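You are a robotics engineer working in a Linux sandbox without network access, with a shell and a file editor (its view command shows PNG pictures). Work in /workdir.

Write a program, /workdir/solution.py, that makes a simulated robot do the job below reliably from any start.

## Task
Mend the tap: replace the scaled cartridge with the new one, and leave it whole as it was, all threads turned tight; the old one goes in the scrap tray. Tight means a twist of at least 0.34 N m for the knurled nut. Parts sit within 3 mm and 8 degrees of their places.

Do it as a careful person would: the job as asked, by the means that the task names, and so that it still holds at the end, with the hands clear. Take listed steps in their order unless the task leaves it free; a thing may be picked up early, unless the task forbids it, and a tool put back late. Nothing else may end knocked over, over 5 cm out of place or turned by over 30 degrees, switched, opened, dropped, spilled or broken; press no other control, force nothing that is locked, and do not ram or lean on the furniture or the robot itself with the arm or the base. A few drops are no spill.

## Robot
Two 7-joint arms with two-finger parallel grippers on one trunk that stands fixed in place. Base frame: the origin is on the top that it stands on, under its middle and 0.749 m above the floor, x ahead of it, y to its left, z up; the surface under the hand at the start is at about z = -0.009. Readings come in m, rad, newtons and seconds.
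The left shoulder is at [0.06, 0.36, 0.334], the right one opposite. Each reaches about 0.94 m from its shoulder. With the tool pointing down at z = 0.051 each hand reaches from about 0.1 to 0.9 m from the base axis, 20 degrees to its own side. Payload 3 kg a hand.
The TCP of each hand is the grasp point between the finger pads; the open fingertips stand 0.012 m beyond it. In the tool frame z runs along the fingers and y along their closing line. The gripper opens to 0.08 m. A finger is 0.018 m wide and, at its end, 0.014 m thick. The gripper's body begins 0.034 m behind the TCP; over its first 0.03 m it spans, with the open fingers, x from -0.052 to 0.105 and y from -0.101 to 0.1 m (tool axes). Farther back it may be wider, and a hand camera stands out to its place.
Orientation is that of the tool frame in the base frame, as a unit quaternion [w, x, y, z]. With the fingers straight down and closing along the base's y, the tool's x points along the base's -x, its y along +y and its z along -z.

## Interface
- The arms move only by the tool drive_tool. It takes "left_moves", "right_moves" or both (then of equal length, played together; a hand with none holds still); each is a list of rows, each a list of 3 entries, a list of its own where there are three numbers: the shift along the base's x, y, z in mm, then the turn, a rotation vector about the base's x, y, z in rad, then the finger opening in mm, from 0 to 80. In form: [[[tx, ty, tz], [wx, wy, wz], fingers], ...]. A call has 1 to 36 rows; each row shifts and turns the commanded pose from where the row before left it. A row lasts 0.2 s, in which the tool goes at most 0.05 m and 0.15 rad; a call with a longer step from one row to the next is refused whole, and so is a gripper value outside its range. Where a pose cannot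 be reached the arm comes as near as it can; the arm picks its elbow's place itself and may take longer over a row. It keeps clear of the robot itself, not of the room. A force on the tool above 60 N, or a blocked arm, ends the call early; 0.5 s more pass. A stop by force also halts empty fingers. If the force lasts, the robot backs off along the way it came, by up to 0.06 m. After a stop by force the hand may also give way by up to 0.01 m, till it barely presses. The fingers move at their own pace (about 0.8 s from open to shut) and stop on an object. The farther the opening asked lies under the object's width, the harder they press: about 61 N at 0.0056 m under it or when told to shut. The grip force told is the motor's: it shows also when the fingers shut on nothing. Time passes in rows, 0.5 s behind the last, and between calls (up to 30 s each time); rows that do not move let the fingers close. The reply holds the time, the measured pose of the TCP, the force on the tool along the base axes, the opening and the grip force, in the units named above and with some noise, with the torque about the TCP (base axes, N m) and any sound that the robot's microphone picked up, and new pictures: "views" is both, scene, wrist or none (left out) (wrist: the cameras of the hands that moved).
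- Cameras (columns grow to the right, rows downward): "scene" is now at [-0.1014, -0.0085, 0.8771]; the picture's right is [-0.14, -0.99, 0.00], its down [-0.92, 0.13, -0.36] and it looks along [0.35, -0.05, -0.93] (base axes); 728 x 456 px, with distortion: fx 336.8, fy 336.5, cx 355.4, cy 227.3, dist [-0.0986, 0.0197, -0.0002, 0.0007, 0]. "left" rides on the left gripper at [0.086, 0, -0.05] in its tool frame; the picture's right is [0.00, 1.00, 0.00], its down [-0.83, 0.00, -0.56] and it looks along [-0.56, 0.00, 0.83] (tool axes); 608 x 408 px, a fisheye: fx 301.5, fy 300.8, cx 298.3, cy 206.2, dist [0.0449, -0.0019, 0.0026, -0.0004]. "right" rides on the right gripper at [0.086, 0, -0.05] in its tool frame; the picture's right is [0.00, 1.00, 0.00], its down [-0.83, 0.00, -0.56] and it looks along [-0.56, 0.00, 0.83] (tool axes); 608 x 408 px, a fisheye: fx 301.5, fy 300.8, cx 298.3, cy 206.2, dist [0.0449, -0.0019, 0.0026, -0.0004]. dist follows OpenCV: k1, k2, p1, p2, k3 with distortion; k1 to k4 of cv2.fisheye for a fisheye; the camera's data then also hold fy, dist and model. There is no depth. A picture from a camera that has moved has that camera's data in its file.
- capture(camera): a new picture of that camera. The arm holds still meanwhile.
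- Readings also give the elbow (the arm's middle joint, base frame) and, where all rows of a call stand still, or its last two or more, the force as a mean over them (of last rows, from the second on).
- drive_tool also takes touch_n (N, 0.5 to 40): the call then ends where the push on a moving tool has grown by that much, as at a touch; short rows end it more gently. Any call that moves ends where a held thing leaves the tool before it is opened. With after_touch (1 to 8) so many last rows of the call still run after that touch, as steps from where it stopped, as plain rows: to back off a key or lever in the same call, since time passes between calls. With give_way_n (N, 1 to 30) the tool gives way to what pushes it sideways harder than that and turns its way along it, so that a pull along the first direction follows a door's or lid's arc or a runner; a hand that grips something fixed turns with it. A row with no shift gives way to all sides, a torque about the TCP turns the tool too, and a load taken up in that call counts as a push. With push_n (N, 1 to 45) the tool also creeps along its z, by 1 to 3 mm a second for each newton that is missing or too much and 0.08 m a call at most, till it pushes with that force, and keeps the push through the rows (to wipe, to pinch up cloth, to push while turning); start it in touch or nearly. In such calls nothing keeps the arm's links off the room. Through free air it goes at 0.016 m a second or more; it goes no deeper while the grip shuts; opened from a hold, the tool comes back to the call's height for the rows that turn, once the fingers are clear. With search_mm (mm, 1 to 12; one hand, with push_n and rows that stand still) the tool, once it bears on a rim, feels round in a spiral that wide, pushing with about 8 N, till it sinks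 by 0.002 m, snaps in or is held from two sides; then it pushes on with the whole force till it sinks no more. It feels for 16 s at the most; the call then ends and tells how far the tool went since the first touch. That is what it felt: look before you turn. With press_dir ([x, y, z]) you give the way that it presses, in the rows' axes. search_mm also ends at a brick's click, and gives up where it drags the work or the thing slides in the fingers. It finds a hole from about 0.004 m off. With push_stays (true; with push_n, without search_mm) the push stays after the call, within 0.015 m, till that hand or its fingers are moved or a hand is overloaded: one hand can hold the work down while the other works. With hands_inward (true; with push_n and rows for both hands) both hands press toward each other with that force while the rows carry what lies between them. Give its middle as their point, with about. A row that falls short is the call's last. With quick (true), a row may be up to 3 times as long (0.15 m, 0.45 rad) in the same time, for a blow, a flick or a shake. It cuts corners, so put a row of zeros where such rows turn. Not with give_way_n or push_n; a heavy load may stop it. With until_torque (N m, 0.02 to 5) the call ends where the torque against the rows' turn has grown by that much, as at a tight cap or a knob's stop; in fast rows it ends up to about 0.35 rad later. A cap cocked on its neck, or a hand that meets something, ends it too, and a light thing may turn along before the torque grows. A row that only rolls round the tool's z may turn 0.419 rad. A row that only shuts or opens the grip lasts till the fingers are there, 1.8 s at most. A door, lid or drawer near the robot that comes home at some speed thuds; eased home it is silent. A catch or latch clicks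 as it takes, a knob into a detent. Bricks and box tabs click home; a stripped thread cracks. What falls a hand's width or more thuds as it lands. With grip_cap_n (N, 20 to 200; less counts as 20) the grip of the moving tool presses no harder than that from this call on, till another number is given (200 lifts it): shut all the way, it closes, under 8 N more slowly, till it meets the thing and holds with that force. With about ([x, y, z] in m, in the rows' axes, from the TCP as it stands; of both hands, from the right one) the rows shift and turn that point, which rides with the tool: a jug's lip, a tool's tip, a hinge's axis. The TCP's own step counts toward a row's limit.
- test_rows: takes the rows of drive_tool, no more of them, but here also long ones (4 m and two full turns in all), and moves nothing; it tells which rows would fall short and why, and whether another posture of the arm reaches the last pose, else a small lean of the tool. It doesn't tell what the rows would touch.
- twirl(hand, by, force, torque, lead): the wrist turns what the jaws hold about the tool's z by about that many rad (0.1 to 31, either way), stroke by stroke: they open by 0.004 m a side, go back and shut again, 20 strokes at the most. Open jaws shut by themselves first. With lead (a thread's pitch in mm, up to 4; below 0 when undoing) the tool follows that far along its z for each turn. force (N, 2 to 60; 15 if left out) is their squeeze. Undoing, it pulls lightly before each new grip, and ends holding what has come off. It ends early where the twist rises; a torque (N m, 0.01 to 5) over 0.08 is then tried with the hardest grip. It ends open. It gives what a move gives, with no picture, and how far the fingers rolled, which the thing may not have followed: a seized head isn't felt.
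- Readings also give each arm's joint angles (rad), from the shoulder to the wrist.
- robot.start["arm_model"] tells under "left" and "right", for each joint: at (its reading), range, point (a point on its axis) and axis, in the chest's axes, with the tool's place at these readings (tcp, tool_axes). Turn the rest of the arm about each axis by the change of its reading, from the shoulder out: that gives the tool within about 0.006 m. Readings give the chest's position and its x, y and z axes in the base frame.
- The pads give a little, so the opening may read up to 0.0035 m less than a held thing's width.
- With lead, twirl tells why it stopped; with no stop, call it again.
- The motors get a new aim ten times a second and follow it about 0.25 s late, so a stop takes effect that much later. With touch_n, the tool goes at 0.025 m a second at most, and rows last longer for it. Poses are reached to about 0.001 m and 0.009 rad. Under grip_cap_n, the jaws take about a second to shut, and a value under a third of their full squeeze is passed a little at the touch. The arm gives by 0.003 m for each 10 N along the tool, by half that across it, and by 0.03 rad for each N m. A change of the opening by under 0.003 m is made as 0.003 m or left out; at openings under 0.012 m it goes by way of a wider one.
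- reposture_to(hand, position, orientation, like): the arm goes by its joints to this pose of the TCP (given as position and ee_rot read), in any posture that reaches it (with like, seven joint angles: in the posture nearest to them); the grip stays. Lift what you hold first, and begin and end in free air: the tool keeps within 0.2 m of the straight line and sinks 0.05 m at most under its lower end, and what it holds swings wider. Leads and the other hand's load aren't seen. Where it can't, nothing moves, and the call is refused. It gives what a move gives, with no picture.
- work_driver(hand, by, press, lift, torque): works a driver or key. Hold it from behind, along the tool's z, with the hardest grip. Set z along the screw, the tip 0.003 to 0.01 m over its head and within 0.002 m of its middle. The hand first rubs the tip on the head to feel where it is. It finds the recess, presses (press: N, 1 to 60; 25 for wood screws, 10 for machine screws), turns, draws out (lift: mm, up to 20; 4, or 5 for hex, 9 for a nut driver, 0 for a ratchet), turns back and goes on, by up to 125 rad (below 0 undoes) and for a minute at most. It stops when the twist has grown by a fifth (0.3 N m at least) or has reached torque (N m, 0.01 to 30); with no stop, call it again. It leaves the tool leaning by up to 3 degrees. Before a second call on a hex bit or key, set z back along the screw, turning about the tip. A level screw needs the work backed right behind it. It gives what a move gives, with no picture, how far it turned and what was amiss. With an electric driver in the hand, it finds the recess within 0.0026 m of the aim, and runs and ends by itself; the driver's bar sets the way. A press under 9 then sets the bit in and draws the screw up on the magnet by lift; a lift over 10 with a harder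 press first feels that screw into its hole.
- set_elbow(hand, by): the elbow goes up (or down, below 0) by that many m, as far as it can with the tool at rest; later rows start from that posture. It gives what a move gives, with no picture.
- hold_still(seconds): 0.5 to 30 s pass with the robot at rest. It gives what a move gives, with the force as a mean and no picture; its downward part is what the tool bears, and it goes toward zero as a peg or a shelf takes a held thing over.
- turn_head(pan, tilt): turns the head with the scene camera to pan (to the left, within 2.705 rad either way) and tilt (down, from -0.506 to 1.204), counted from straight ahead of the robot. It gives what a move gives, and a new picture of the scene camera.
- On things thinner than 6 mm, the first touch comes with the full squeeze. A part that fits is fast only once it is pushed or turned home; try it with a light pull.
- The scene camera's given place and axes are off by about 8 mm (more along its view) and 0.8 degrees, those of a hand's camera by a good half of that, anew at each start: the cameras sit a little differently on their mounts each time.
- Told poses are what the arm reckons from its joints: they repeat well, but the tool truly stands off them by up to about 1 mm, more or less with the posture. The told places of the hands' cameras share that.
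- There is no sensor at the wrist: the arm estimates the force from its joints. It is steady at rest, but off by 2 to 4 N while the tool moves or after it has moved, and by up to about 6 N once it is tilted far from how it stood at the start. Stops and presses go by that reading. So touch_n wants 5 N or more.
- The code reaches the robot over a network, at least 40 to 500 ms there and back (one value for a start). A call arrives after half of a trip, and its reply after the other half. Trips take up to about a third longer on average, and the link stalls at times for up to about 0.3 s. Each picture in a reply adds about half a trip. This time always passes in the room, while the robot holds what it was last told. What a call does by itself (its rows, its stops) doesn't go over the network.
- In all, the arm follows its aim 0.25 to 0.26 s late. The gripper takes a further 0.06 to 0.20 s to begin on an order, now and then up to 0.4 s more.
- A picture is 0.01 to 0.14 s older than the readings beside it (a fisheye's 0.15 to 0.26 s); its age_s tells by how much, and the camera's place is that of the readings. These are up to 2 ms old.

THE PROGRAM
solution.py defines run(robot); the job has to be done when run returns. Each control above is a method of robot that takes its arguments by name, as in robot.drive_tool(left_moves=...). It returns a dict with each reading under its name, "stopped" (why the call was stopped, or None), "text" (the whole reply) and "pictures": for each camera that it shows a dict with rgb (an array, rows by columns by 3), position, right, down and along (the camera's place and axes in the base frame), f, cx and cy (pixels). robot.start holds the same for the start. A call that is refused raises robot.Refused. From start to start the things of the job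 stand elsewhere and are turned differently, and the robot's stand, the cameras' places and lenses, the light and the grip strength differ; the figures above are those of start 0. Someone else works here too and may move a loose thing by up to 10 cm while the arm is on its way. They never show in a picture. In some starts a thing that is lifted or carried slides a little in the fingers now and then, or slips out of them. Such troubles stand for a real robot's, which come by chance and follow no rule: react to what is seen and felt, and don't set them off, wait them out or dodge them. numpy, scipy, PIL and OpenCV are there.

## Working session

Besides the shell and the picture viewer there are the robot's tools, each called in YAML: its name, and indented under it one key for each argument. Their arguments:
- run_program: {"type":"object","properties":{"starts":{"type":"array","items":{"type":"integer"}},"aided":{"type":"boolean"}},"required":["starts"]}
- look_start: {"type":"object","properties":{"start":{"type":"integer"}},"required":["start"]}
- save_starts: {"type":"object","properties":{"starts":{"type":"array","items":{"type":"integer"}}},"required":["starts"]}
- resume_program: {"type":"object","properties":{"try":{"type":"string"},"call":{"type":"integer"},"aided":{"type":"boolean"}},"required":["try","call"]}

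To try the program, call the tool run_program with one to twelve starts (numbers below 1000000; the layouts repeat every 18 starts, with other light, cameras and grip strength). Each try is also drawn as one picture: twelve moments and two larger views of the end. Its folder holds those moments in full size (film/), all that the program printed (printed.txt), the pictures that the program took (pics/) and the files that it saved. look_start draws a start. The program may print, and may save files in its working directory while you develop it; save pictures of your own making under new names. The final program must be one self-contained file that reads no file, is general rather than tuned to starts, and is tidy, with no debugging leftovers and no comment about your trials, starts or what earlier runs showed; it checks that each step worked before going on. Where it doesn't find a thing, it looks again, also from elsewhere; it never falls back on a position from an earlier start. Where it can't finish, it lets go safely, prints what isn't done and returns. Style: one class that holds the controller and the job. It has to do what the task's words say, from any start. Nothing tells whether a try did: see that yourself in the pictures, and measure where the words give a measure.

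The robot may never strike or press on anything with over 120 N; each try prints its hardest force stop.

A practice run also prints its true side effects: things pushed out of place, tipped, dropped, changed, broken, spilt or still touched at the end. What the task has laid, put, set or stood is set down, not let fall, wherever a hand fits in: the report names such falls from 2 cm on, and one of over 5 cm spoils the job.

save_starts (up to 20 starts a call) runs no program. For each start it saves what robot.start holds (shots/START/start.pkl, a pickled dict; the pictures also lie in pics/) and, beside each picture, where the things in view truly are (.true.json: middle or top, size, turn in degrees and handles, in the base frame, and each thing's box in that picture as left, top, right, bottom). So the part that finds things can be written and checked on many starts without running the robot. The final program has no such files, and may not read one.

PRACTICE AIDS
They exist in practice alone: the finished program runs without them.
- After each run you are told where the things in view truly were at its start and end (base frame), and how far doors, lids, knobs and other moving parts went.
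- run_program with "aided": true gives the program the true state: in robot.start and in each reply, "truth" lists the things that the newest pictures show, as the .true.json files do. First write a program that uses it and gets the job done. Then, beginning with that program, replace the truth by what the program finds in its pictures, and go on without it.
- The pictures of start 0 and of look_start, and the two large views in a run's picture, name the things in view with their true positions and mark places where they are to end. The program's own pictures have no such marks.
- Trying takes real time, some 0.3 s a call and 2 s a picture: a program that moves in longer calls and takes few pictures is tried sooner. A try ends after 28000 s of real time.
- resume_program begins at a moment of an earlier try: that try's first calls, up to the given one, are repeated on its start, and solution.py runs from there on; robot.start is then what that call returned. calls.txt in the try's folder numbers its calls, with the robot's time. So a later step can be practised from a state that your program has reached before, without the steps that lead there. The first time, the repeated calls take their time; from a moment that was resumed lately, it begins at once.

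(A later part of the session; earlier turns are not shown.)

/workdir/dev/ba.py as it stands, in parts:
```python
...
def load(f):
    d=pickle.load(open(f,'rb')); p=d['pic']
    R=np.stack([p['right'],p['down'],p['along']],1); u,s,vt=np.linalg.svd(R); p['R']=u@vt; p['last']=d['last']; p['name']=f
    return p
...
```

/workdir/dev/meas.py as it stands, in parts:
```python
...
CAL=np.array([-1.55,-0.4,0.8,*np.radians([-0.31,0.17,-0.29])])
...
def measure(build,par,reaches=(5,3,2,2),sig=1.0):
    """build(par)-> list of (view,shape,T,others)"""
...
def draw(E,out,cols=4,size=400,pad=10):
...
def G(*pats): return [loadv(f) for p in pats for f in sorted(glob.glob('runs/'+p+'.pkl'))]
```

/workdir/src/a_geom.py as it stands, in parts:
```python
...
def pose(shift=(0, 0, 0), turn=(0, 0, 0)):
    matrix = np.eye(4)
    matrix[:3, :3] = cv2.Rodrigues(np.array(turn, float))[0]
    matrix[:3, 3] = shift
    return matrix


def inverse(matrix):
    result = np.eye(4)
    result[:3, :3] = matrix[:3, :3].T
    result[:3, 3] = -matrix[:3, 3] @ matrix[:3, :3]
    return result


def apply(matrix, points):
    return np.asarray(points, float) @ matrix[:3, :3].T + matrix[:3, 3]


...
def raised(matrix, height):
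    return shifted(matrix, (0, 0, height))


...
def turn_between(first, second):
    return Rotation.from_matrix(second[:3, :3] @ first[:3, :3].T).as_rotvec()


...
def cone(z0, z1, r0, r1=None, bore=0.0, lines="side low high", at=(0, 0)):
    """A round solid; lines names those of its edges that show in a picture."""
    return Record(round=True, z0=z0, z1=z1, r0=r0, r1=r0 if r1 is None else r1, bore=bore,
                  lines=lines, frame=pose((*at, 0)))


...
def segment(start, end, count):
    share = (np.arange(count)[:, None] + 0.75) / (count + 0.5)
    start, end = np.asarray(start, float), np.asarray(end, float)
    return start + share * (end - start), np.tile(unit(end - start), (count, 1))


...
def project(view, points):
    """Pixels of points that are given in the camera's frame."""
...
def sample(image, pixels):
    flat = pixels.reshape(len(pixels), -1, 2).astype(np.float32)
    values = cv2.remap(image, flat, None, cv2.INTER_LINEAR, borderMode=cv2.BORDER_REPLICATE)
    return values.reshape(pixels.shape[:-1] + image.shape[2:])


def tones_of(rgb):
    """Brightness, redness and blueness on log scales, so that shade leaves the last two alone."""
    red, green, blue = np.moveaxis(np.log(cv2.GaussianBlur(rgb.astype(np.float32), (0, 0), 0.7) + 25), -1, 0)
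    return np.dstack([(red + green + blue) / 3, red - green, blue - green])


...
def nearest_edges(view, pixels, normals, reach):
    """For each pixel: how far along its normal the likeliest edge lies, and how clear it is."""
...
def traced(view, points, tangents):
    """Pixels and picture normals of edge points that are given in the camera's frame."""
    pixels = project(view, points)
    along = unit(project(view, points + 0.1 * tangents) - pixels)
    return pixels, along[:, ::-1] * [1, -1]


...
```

View /workdir/pics/a.png

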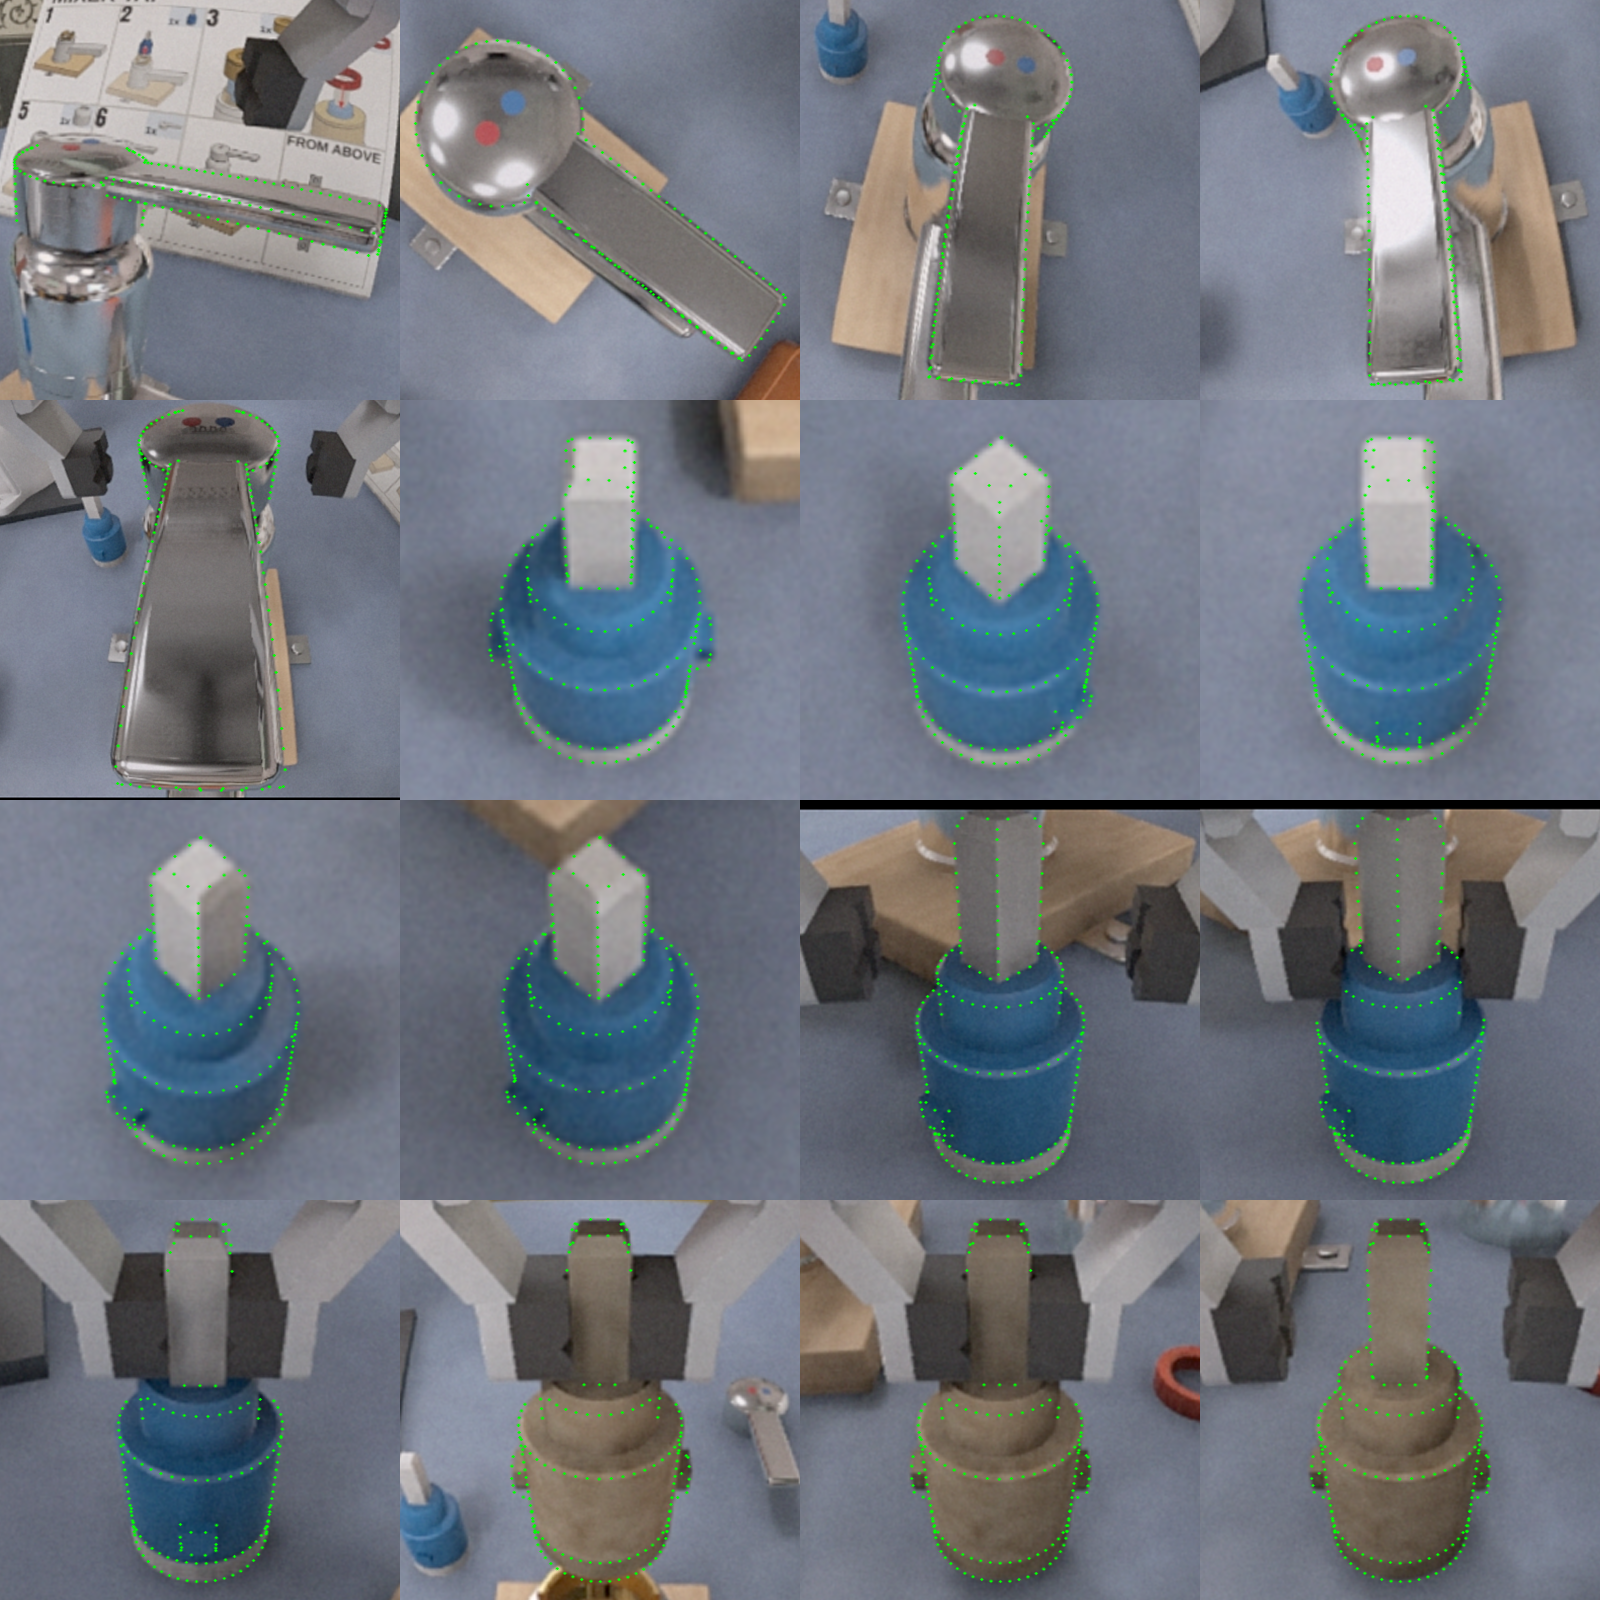

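View /workdir/pics/b.png

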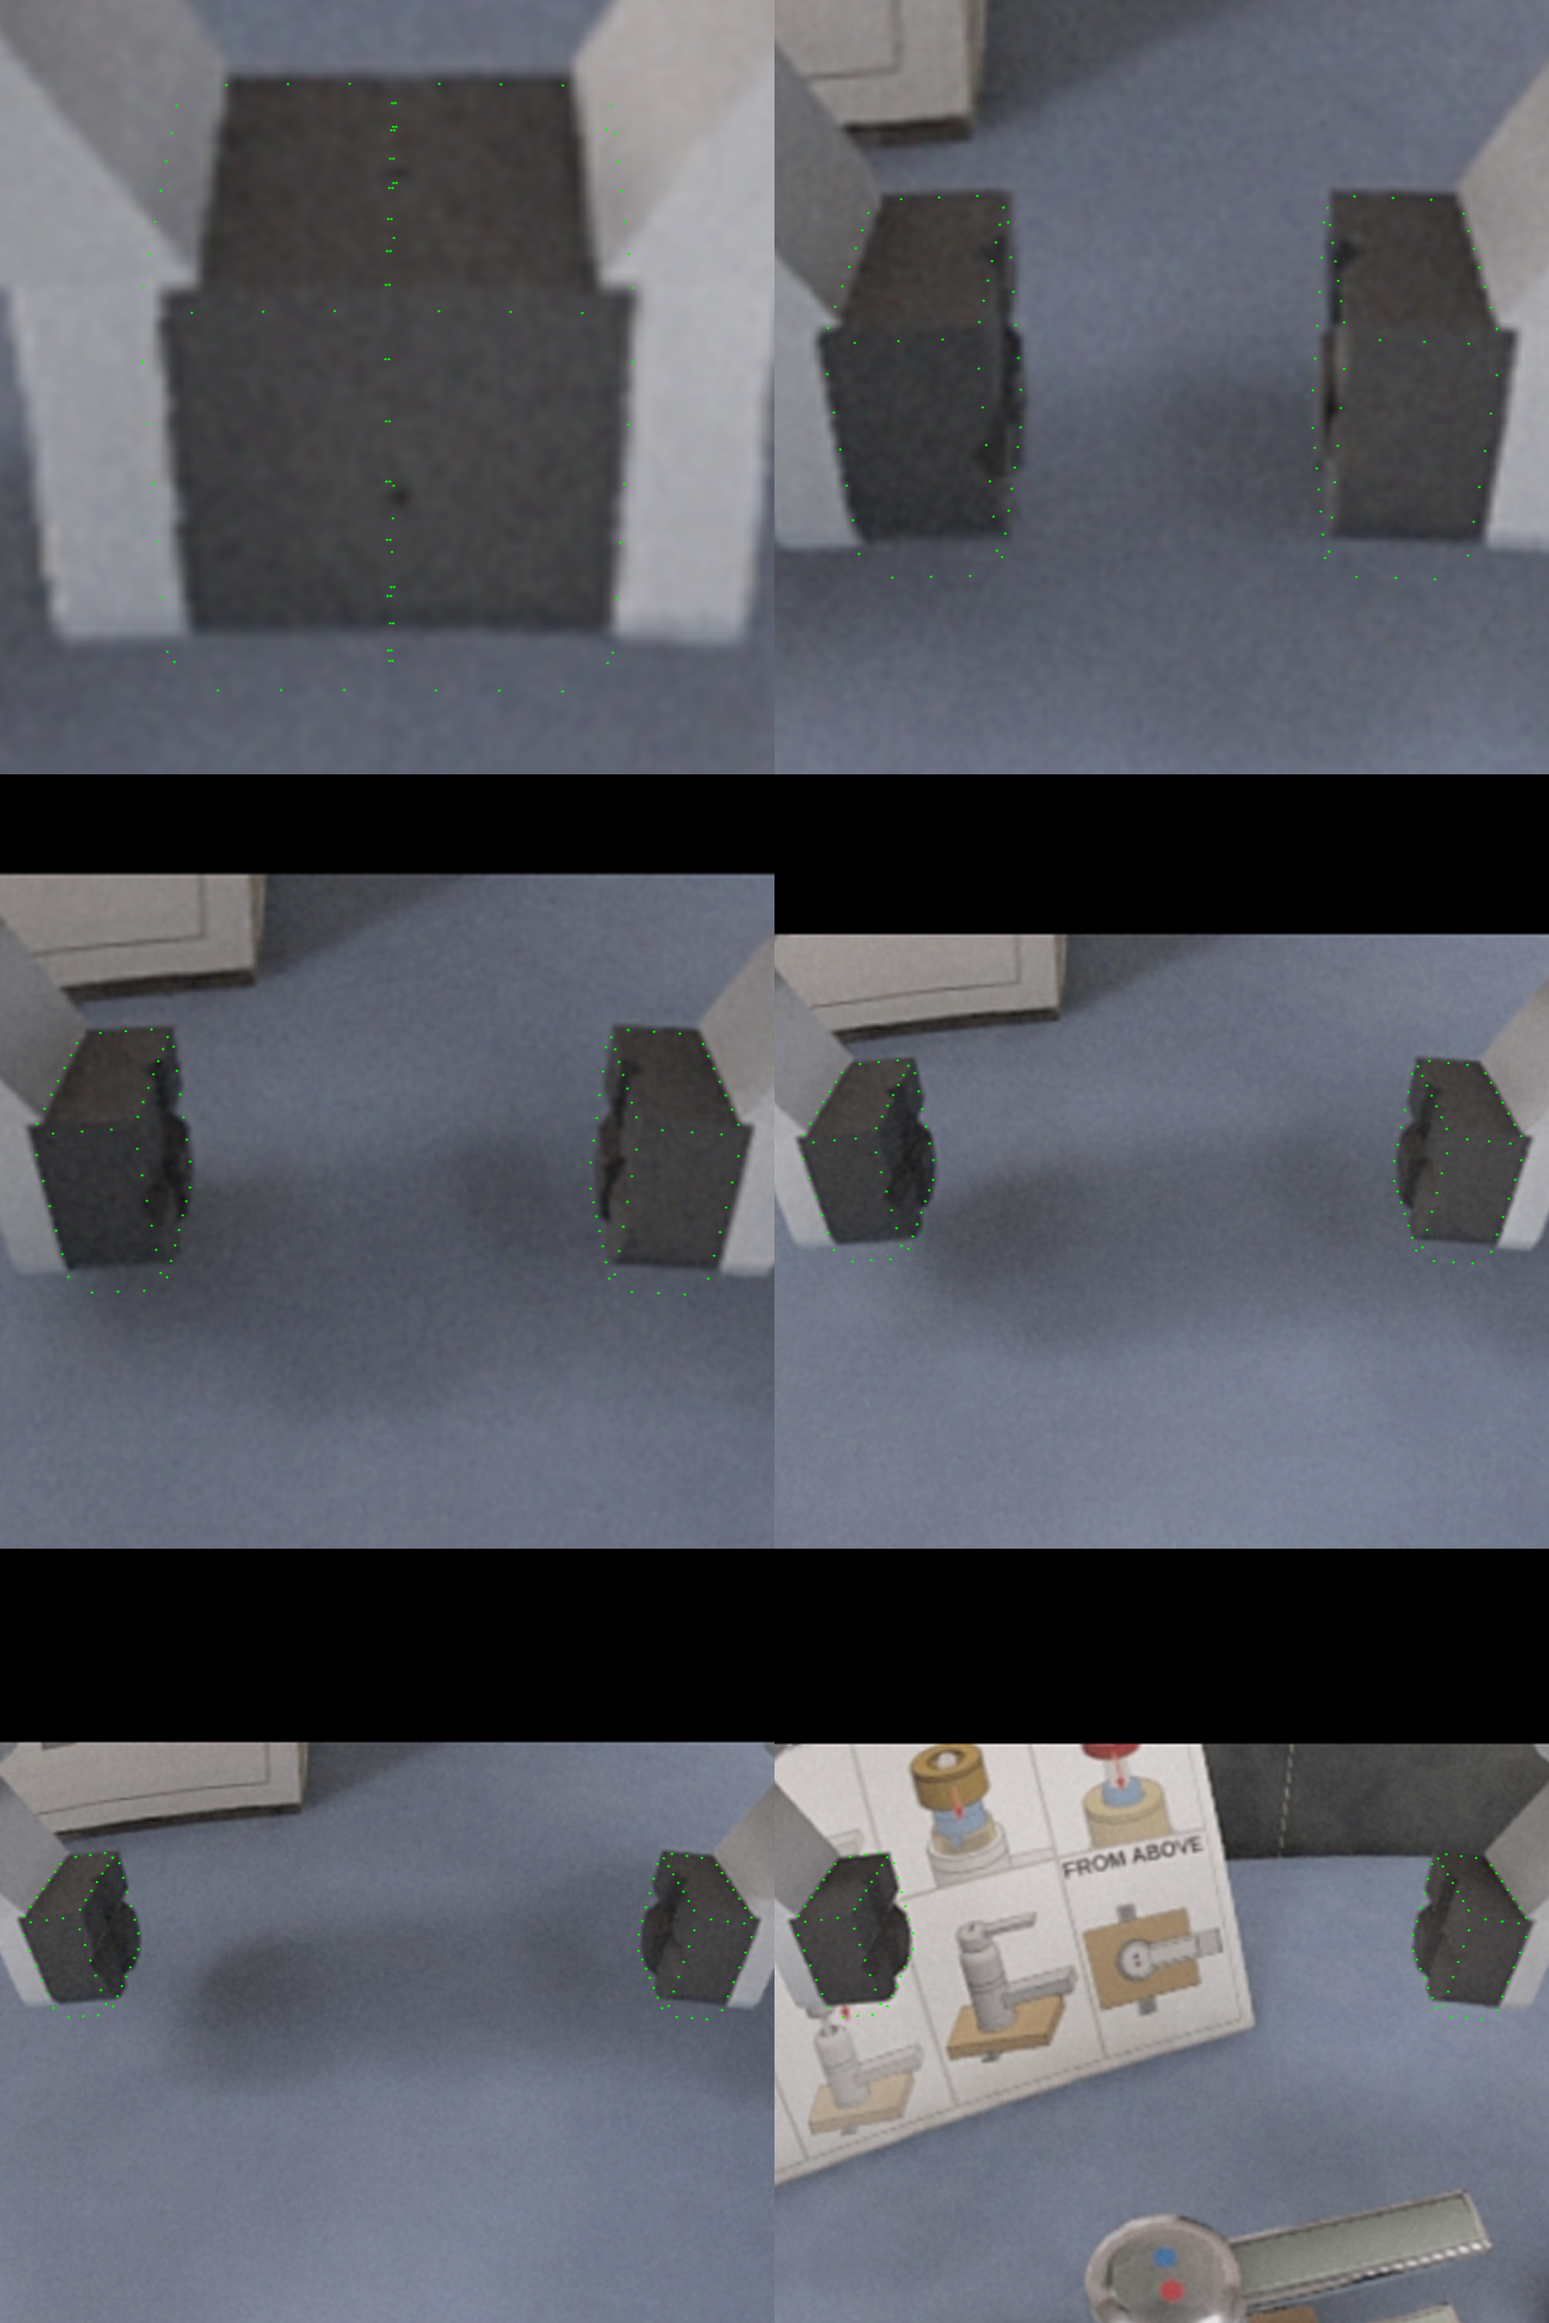

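```bash
cd /workdir && cat > dev/m5.py <<'EOF'
from meas import *
V=G('012_start1/finger_[468]0','012_start1/far_[0-6]','012_start1/nut_[0-6]','012_start1/lever_[0-6]')
for name,a,b,n,d in (('outer',(9,8.3,-4),(9,8.3,7),8,(0,1,0)),('tip',(9,2,8.5),(9,7,8.5),4,(0,0,1)),('back',(-9,2,-5.5),(-9,6,-5.5),4,(0,0,1))):
    out=[]
    for v in V:
        r=[]
        for s in (1,-1):
            P,D=segment(a,b,n); P=(P+[0,v.width/2,0])*[1,s,1]; D=D*[1,s,1]; M=inverse(v.camera)@v.tool
            p,nn=traced(v,apply(M,P),D@M[:3,:3].T); m,c=nearest_edges(v,p,nn,3)
            J=((project(v,apply(M,P+0.01*np.array(d)*[1,s,1]))-p)*nn).sum(1)/0.01
            r.append(np.median(m/J))
        out.append([v.width]+r)
    out=np.array(out); print(name,np.median(out,0),out.std(0)); print(out[:3].ravel())
Z=-9.3; Y=np.radians(-99.2); T0=pose((268.65,82.45,Z),(0,0,Y))
Va=G('012_start1/dome_[0-6]','012_start1/dom_open'); Vb=G('012_start1/dom_up','012_start1/dom_low'); Vc=G('012_start1/dom_rel','012_start1/dom_off','012_start1/dom_high')
def dome(p):
    a=np.linspace(0,p.am,6); r=p.r-p.a*(1-np.cos(a)); z=p.z1+(p.z2-p.z1)*np.sin(a)/np.sin(p.am)
    return [cone(0,p.z1,p.r,lines='side low')]+[cone(z[i],z[i+1],r[i],r[i+1],bore=p.bore,lines='side mouth' if i==4 else 'side') for i in range(5)]
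def b(p):
    return [(v,dome(p),raised(T0,93.35),[([cone(93,160,7)],T0)]) for v in Va]+[(v,dome(p),v.tool@pose((p.hx,p.hy,p.hz),(0,np.pi,0)),[]) for v in Vb]+[(v,dome(p),pose((p.x,p.y,Z)),[]) for v in Vc]
E=measure(b,dict(x=421.5,y=100.1,hx=0.01,hy=0.01,hz=34.1,r=25.75,a=12.1,am=1.45,z1=32.1,z2=45.01,bore=13.06),(5,3,2,2),1)
draw([E[0]]+E[5:],'pics/a.png',cols=5,size=320)
EOF
python3 dev/m5.py; grep -an "" runs/005_start1/printed.txt | cut -c1-170 | sed -n 8,40p
```

```text
outer [79.9   0.52  0.71] [12.85  0.34  0.33]
[39.9   0.51 -0.15 60.1   0.34  0.87 79.9   0.33  0.9 ]
tip [79.9   0.72  0.68] [12.85  0.54  0.44]
[39.9   0.47  0.44 60.1   0.66  0.4  79.9   0.71  0.37]
back [79.9   0.2   0.18] [12.85  0.35  0.48]
[39.9   0.02 -0.06 60.1   0.06 -0.13 79.9   0.08 -0.12]
{'x': 421.68, 'y': 100.3, 'hx': 0.34, 'hy': -0.03, 'hz': 33.98, 'r': 25.84, 'a': 13.25, 'am': 1.69, 'z1': 30.67, 'z2': 45.15, 'bore': 13.12} support 0.61
8:go t 60.4 [0.2686 0.0826 0.1994] yaw -99.0 F [0.2, -0.2, -0.1] T [0.16, -0.02, -0.12] w 0.0515 29.3 ['stops so far: 1, the hardest at 61 N']
9:go t 63.6 [0.3307 0.3202 0.1999] yaw -99.0 F [-0.5, -0.9, -0.2] T [0.17, -0.08, -0.13] w 0.0515 29.5 ['stops so far: 1, the hardest at 61 N']
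10:go t 65.4 [0.3307 0.32   0.0299] yaw -98.9 F [0.6, 0.9, -1.3] T [0.04, 0.03, -0.07] w 0.0512 28.9 ['stops so far: 1, the hardest at 61 N']
11:go t 67.1 [0.3307 0.3202 0.0229] yaw -98.9 F [0.2, -0.5, 0.9] T [0.09, -0.08, 0.0] w 0.0515 29.1 ['stops so far: 1, the hardest at 61 N', "stopped in row 4 (left hand)
12:go t 68.5 [0.3307 0.3203 0.0228] yaw -99.0 F [1.0, 0.0, -1.2] T [0.08, -0.04, 0.01] w 0.0799 0.1 ['stops so far: 1, the hardest at 61 N']
13:go t 69.7 [0.3305 0.3195 0.0824] yaw -99.0 F [0.1, -0.2, -1.0] T [0.11, -0.06, -0.13] w 0.0799 0.0 ['stops so far: 1, the hardest at 61 N']
14:go t 71.9 [0.329  0.3195 0.2001] yaw -99.0 F [0.7, 0.7, -1.2] T [0.06, 0.03, -0.08] w 0.0799 0.0 ['heard: thud', 'stops so far: 1, the hardest at 61 N']
15:go t 74.3 [0.2678 0.0822 0.1992] yaw -98.9 F [-0.5, 0.9, 0.0] T [-0.11, -0.08, 0.05] w 0.0799 0.1 ['stops so far: 1, the hardest at 61 N']
16:go t 75.9 [0.2683 0.0821 0.1503] yaw -98.9 F [0.7, 0.7, -0.9] T [0.19, -0.01, -0.07] w 0.0799 0.1 ['stops so far: 1, the hardest at 61 N']
17:go t 77.3 [0.268  0.082  0.1301] yaw -99.0 F [-0.2, 0.8, -0.5] T [0.04, -0.11, -0.05] w 0.0799 0.0 ['stops so far: 1, the hardest at 61 N']
18:go t 78.9 [0.2592 0.0225 0.1503] yaw -98.9 F [-0.7, 0.7, -0.3] T [0.0, -0.14, -0.04] w 0.0799 0.0 ['stops so far: 1, the hardest at 61 N']
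19:go t 80.6 [0.2678 0.083  0.1499] yaw -98.9 F [1.1, -0.1, -0.7] T [0.14, 0.04, 0.03] w 0.0799 0.0 ['stops so far: 1, the hardest at 61 N']
20:{'name': 'new cartridge', 'centre': [0.193, 0.189, 0.029], 'size': [0.034, 0.039, 0.077], 'yaw': 167.0, 'tilt': 0, 'foot_top_z': [-0.009, 0.068]}
21:{'name': 'scald stop ring', 'centre': [0.268, 0.082, 0.118], 'size': [0.033, 0.033, 0.009], 'yaw': -100.0, 'tilt': 0, 'foot_top_z': [0.113, 0.122]}
22:{'name': 'tap lever', 'centre': [0.396, 0.217, 0.008], 'size': [0.11, 0.043, 0.035], 'yaw': -99.0, 'tilt': 0, 'foot_top_z': [-0.009, 0.025]}
23:{'name': 'dome cover', 'centre': [0.335, 0.32, 0.013], 'size': [0.052, 0.052, 0.045], 'yaw': -98.0, 'tilt': 0, 'foot_top_z': [-0.009, 0.036]}
24:{'name': 'scaled cartridge', 'centre': [0.269, 0.082, 0.111], 'size': [0.034, 0.039, 0.077], 'yaw': -99.0, 'tilt': 0, 'foot_top_z': [0.073, 0.15]}
25:{'name': 'scrap', 'top': [0.203, -0.19, -0.005], 'size': [0.115, 0.089], 'yaw': -98.0}
26:{'name': 'scrap tray', 'centre': [0.203, -0.19, 0.004], 'size': [0.12, 0.095, 0.027], 'yaw': -98.0, 'tilt': 0, 'foot_top_z': [-0.009, 0.018]}
27:{'name': 'mixer tap leaflet', 'centre': [0.597, 0.141, 0.121], 'size': [0.413, 0.189, 0.261], 'yaw': -86.0, 'tilt': 0, 'foot_top_z': [-0.009, 0.252]}
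28:{'name': 'knurled nut', 'centre': [0.269, 0.082, 0.1], 'size': [0.046, 0.046, 0.027], 'yaw': -100.0, 'tilt': 0, 'foot_top_z': [0.086, 0.113]}
```

View /workdir/pics/a.png

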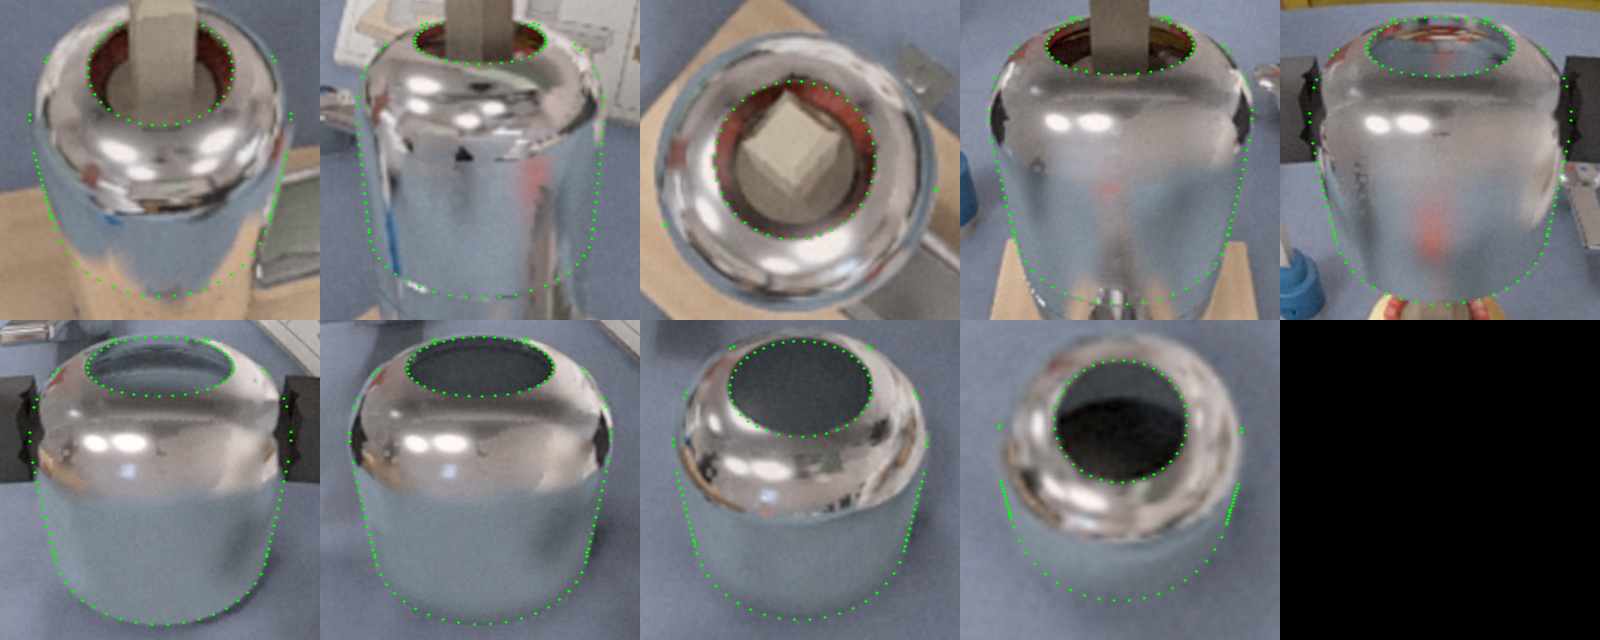

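```bash
cd /workdir && cat > dev/m6.py <<'EOF'
from meas import *
V=G('012_start1/finger_[468]0','012_start1/far_[0-6]','012_start1/nut_[0-6]','012_start1/lever_[0-6]')
Ms=[inverse(v.tool)@v.told for v in V]
M=np.eye(4); M[:3,3]=np.mean([m[:3,3] for m in Ms],0); M[:3,:3]=Rotation.from_matrix([m[:3,:3] for m in Ms]).mean().as_matrix()
print(np.array([[*(m[:3,3]-M[:3,3]),*np.degrees(turn_between(M,m)),*(inverse(m)[:3,3]-inverse(M)[:3,3])] for m in Ms]).std(0))
print(V[0].lens['position'].tolist(),V[0].lens['right'].tolist(),pickle.load(open(V[0].name,'rb'))['last']['right_ee_rot'])
for name,a,b,n,d in (('outer',(9,8.3,-4),(9,8.3,7),8,(0,1,0)),('tip',(9,2,8.5),(9,7,8.5),4,(0,0,1)),('back',(-9,2,-5.5),(-9,6,-5.5),4,(0,0,1))):
    out=[]
    for v in V:
        r=[]
        for s in (1,-1):
            P,D=segment(a,b,n); P=(P+[0,v.width/2,0])*[1,s,1]; D=D*[1,s,1]; A=inverse(M@pose(CAL[:3],CAL[3:]))
            p,nn=traced(v,apply(A,P),D@A[:3,:3].T); m,c=nearest_edges(v,p,nn,3)
            J=((project(v,apply(A,P+0.01*np.array(d)*[1,s,1]))-p)*nn).sum(1)/0.01
            r.append(np.median(m/J))
        out.append([v.width]+r)
    out=np.array(out); print(name,np.median(out,0),out.std(0)); print(out[:3].ravel())
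for i in range(6):
    d=pickle.load(open(f'shots/{i}/start.pkl','rb')); p=d['pictures']['right']; q=d['right_ee_rot']; R=Rotation.from_quat([*q[1:],q[0]]).as_matrix()
    print(q,R.T@(p['position']-d['right_position'])*1000,(R.T@p['along']).round(4).tolist(),(R.T@p['right']).round(4).tolist())
EOF
python3 dev/m6.py
```

```text
[0.2  0.22 0.26 0.1  0.1  0.16 0.22 0.26 0.23]
[0.3153, -0.0998, 0.0812] [0.0009, 1.0, -0.0043] [-0.001, 0.0, 1.0, -0.001]
outer [79.9   0.66  0.76] [12.85  0.03  0.07]
[39.9   0.81  0.87 60.1   0.65  0.68 79.9   0.66  0.73]
tip [79.9   0.85  0.69] [12.85  0.16  0.1 ]
[39.9   0.68  0.83 60.1   0.88  0.83 79.9   0.9   0.84]
back [79.9   0.29  0.25] [12.85  0.22  0.21]
[39.9   0.27  0.28 60.1   0.27  0.23 79.9   0.29  0.27]
[0.0, 0.0, 1.0, 0.0] [ 86.3   0.4 -50.4] [-0.5625, -0.0004, 0.8268] [0.0008, 1.0, 0.001]
[0.0, 0.0, 1.0, 0.0] [ 86.3   0.3 -50.6] [-0.5637, -0.0022, 0.826] [-0.0017, 1.0, 0.0015]
[0.0, 0.0, 1.0, 0.0] [ 85.8   0.3 -50.8] [-0.5626, -0.0015, 0.8268] [0.0, 1.0, 0.0019]
[0.0, 0.0, 1.0, 0.0] [ 86.3   0.2 -50.8] [-0.5623, 0.0004, 0.8269] [0.0009, 1.0, 0.0002]
[0.001, 0.001, 1.0, 0.001] [ 86.1    0.13 -50.87] [-0.5628, 0.0012, 0.8266] [0.0013, 1.0, -0.0006]
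[-0.001, 0.0, 1.0, -0.001] [ 86.4    0.1  -50.63] [-0.5629, 0.0028, 0.8265] [0.0019, 1.0, -0.0021]
```

```bash
cd /workdir && cat > dev/s1.py <<'EOF'
import sys,pickle,json; sys.path.insert(0,'src')
from a_geom import *
np.set_printoptions(precision=2,suppress=True,linewidth=170)
def scene(i):
    p=pickle.load(open(f'shots/{i}/start.pkl','rb'))['pictures']['scene']
    C=np.eye(4); C[:3,:3]=Rotation.from_matrix(np.stack([p['right'],p['down'],p['along']],1)).as_matrix(); C[:3,3]=p['position']*1000
    t={x['name']:x for x in json.load(open(f'shots/{i}/pics/000_scene.true.json'))['things']}
    return Record(lens=p,rgb=p['rgb'],tones=tones_of(p['rgb']),camera=C),t
if __name__=='__main__':
  ims=[]
  for i in range(18):
    v,t=scene(i); G=np.stack(np.meshgrid(np.arange(760,-20,-4.),np.arange(560,-500,-4.),[-5],indexing='ij'),-1)[:,:,0]
    px=lambda P: project(v,apply(inverse(v.camera),P))
    M=sample(v.tones,px(G)); mid=(G[...,0]>60)&(G[...,0]<400)&(abs(G[...,1])<240); tab=np.median(M[mid],0)
    at=lambda P: np.median(sample(v.tones,px(np.array(P,float).reshape(-1,3))),0)-tab
    T=pose(np.array(t['dome cover']['centre'])*[1000,1000,0],(0,0,np.radians(t['dome cover']['yaw'])))
    L=pose(np.array(t['mixer tap leaflet']['centre'])*1000)
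    c=px(np.array(t['new cartridge']['centre'])*1000).astype(int); W=(v.tones[c[1]-12:c[1]+13,c[0]-12:c[0]+13]-tab).reshape(-1,3); W=W[np.argsort(W[:,1]-W[:,2])[:20]].mean(0)
    print(i,'table',tab,'board',at(apply(T,[(x,-36,14) for x in range(-40,70,5)])),'tray',at(np.array(t['scrap']['top'])*1000),'paper',at(apply(L,[(x,y,x) for x in range(-40,40,9) for y in range(-100,100,9)])),'cart',W)
    D=M-tab; ims.append(np.clip(128+D[...,[2,0,1]]*[250,100,250],0,255).astype(np.uint8))
  cv2.imwrite('pics/a.png',np.vstack([np.hstack(ims[i:i+6]) for i in (0,6,12)]))
EOF
python3 dev/s1.py
```

```text
0 table [ 4.87 -0.05  0.12] board [ 0.08  0.21 -0.41] tray [ 0.01  0.7  -0.54] paper [ 0.44  0.09 -0.13] cart [-0.22 -0.33  0.25]
1 table [ 4.91 -0.12  0.16] board [ 0.25  0.27 -0.32] tray [-0.45  0.69 -0.51] paper [ 0.24  0.12 -0.16] cart [-0.24 -0.57  0.17]
2 table [ 5.12 -0.1   0.06] board [-0.09  0.26 -0.37] tray [-0.18  0.8  -0.49] paper [ 0.46  0.09 -0.12] cart [-0.28 -0.4   0.34]
3 table [ 5.02 -0.11  0.16] board [ 0.24  0.21 -0.3 ] tray [-0.11  0.7  -0.44] paper [ 0.49  0.09 -0.13] cart [-0.06 -0.28  0.27]
4 table [ 4.84 -0.09  0.09] board [ 0.    0.25 -0.33] tray [-0.33  0.66 -0.68] paper [ 0.38  0.08 -0.15] cart [-0.01 -0.42  0.26]
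5 table [ 4.91 -0.03 -0.  ] board [ 0.    0.29 -0.25] tray [-0.39  0.68 -0.95] paper [ 0.36  0.14 -0.07] cart [-0.24 -0.32  0.32]
6 table [ 4.94 -0.11  0.07] board [ 0.02  0.23 -0.36] tray [-0.24  0.6  -0.35] paper [ 0.41  0.11 -0.09] cart [-0.22 -0.36  0.23]
7 table [ 4.74 -0.04  0.09] board [ 0.24  0.29 -0.3 ] tray [-0.43  0.72 -0.44] paper [ 0.27  0.09 -0.15] cart [-0.15 -0.46  0.37]
8 table [ 4.85 -0.12  0.06] board [ 0.12  0.29 -0.28] tray [ 0.04  0.68 -0.39] paper [ 0.22  0.12 -0.08] cart [-0.32 -0.39  0.25]
9 table [ 4.83 -0.12  0.06] board [ 0.28  0.2  -0.34] tray [-0.32  0.66 -0.87] paper [ 0.53  0.09 -0.12] cart [-0.13 -0.47  0.33]
10 table [ 4.94 -0.04  0.14] board [-0.1   0.27 -0.33] tray [-0.18  0.58 -0.7 ] paper [ 0.28  0.11 -0.15] cart [-0.42 -0.41  0.31]
11 table [ 4.9  -0.12  0.06] board [ 0.14  0.23 -0.22] tray [-0.2   0.68 -0.65] paper [ 0.38  0.1  -0.09] cart [-0.2  -0.34  0.29]
12 table [ 4.75 -0.06  0.1 ] board [ 0.09  0.32 -0.27] tray [ 0.12  0.72 -0.28] paper [ 0.43  0.12 -0.11] cart [-0.12 -0.35  0.23]
13 table [ 4.93 -0.1   0.13] board [-0.02  0.27 -0.48] tray [-0.24  0.63 -0.67] paper [ 0.41  0.12 -0.17] cart [-0.56 -0.27  0.31]
14 table [ 4.86 -0.04  0.03] board [ 0.36  0.27 -0.3 ] tray [-0.16  0.64 -0.43] paper [ 0.28  0.09 -0.12] cart [-0.22 -0.45  0.19]
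15 table [ 4.89 -0.12  0.15] board [-0.08  0.18 -0.42] tray [-0.27  0.57 -0.73] paper [ 0.24  0.07 -0.18] cart [-0.48 -0.33  0.24]
16 table [ 4.84 -0.07  0.09] board [-0.04  0.26 -0.31] tray [-0.29  0.63 -0.51] paper [ 0.38  0.12 -0.14] cart [-0.31 -0.35  0.27]
17 table [ 4.9  -0.03  0.08] board [-0.05  0.25 -0.27] tray [ 0.06  0.55 -0.35] paper [ 0.49  0.08 -0.11] cart [-0.41 -0.34  0.23]
```

View /workdir/pics/a.png

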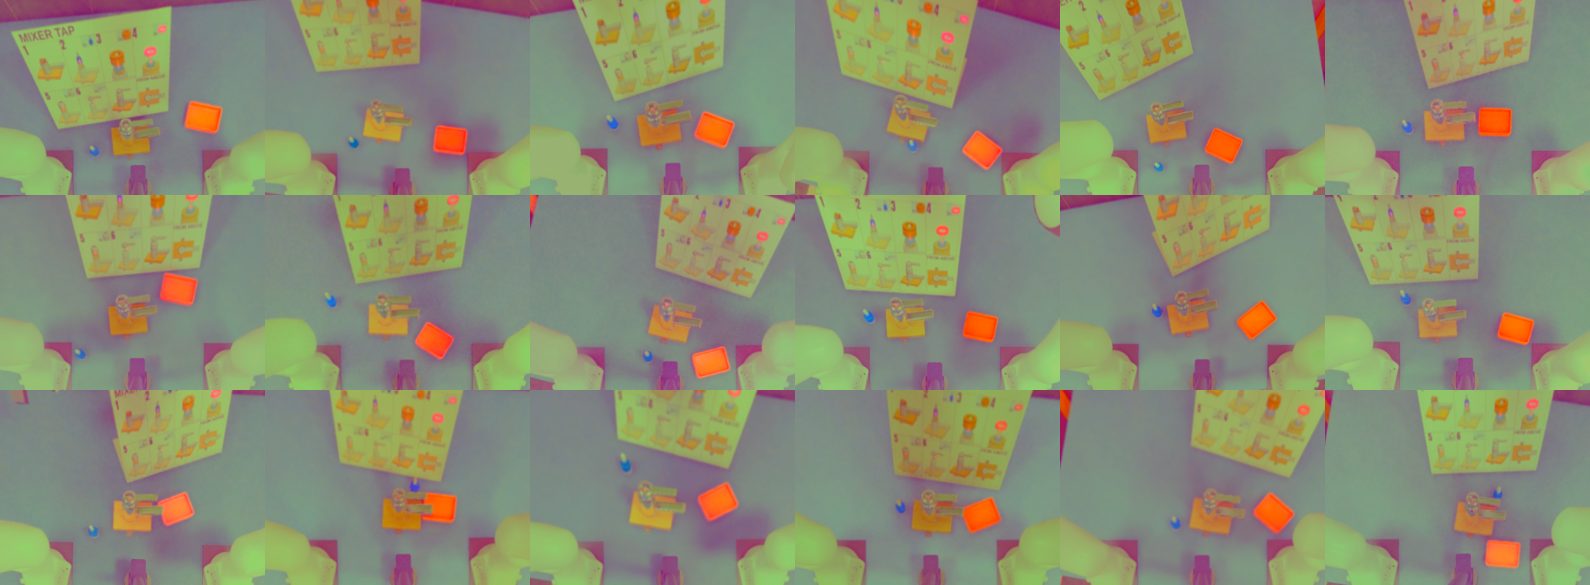

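```bash
cd /workdir && grep -ah "commanded pose" runs/*/printed.txt | grep -av "^go\|^ins\|^fine\|^screw\|^tight" | sed 's/[0-9.]\+/N/g' | sort | uniq -c | cut -c1-420 | head; grep -a "^torque\|^free" runs/014_start1/printed.txt | cut -c1-150; grep -a "^screw" runs/013_start1/printed.txt | cut -c1-200
```

```text
      1 palm t N [N N N] yaw -N F [N, N, -N] T [N, N, -N] w N N ["stopped in row N (left hand): the force on the tool changed by as much as was asked; the commanded pose now lies on the row's line, as far along as the tool got"]
free [0.12, 0.13, 0.12, 0.12, 0.13, 0.13, 0.13, 0.13, 0.13, 0.12, 0.13, 0.12]
torque 164.0 162.0 [1.04, 0.86, 0.54] 0.81 -11.0 77.0
torque 156.6 154.0 [1.58, 0.97, 0.3] 0.95 -18.0 77.0
torque 148.6 145.9 [1.57, 0.64, 0.45] 0.89 -20.0 77.0
torque 140.0 137.9 [1.2, 0.68, 0.36] 0.75 -20.0 77.0
torque 132.4 129.9 [1.58, 1.07, 0.89] 1.18 -22.0 77.0
torque 124.5 121.9 [1.72, 1.04, -0.01] 0.92 -22.0 77.0
torque 116.6 113.9 [1.68, 1.4, 0.82] 1.3 -23.0 77.0
torque 108.2 105.8 [1.4, 1.14, 0.91] 1.15 -24.0 77.0
torque 105.2 102.4 [1.48, 0.52, 0.88] 0.96 -24.0 77.0
torque 101.4 99.0 [1.47, 1.13, 0.75] 1.12 -25.0 77.0
torque 98.0 95.5 [1.64, 1.19, 0.11] 0.98 -25.0 77.0
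torque 94.3 92.1 [1.18, 0.75, -0.06] 0.62 -26.0 77.0
torque 91.0 88.6 [1.44, 0.97, 0.71] 1.04 -26.0 77.0
torque 88.2 85.2 [1.55, 1.35, 0.46] 1.12 -27.0 77.0
torque 84.7 81.8 [1.77, 1.41, 1.16] 1.45 -28.0 77.0
screw t 458.3 [0.2698 0.0828 0.122 ] yaw 9.9 F [-0.9, -2.9, 5.1] T [0.26, -0.05, 0.0] w 0.0465 49.3 []
screw t 468.7 [0.2684 0.0828 0.1206] yaw 10.1 F [-0.6, -1.0, 0.6] T [0.05, -0.08, 0.07] w 0.0465 49.7 []
screw t 477.1 [0.2686 0.0828 0.1201] yaw 10.0 F [-0.7, -3.8, 2.9] T [0.33, -0.04, 0.08] w 0.0465 48.7 []
screw t 487.2 [0.2684 0.0826 0.1186] yaw 9.9 F [-1.5, -4.6, 2.6] T [0.56, -0.25, 0.14] w 0.0465 49.4 []
screw t 497.2 [0.2685 0.0828 0.1169] yaw 10.1 F [-1.0, -2.8, -1.0] T [1.1, 0.03, 0.12] w 0.0462 49.4 []
screw t 505.5 [0.269  0.0826 0.1161] yaw 9.8 F [-0.6, -3.3, 2.8] T [0.3, -0.01, 0.11] w 0.0469 49.4 []
screw t 512.0 [0.2684 0.0829 0.116 ] yaw 115.2 F [-0.5, -0.8, -1.0] T [0.28, -0.2, 0.15] w 0.0465 49.8 ['stopped in row 5 (right hand): the torque grew by the amount asked; the commanded pose is now t
```

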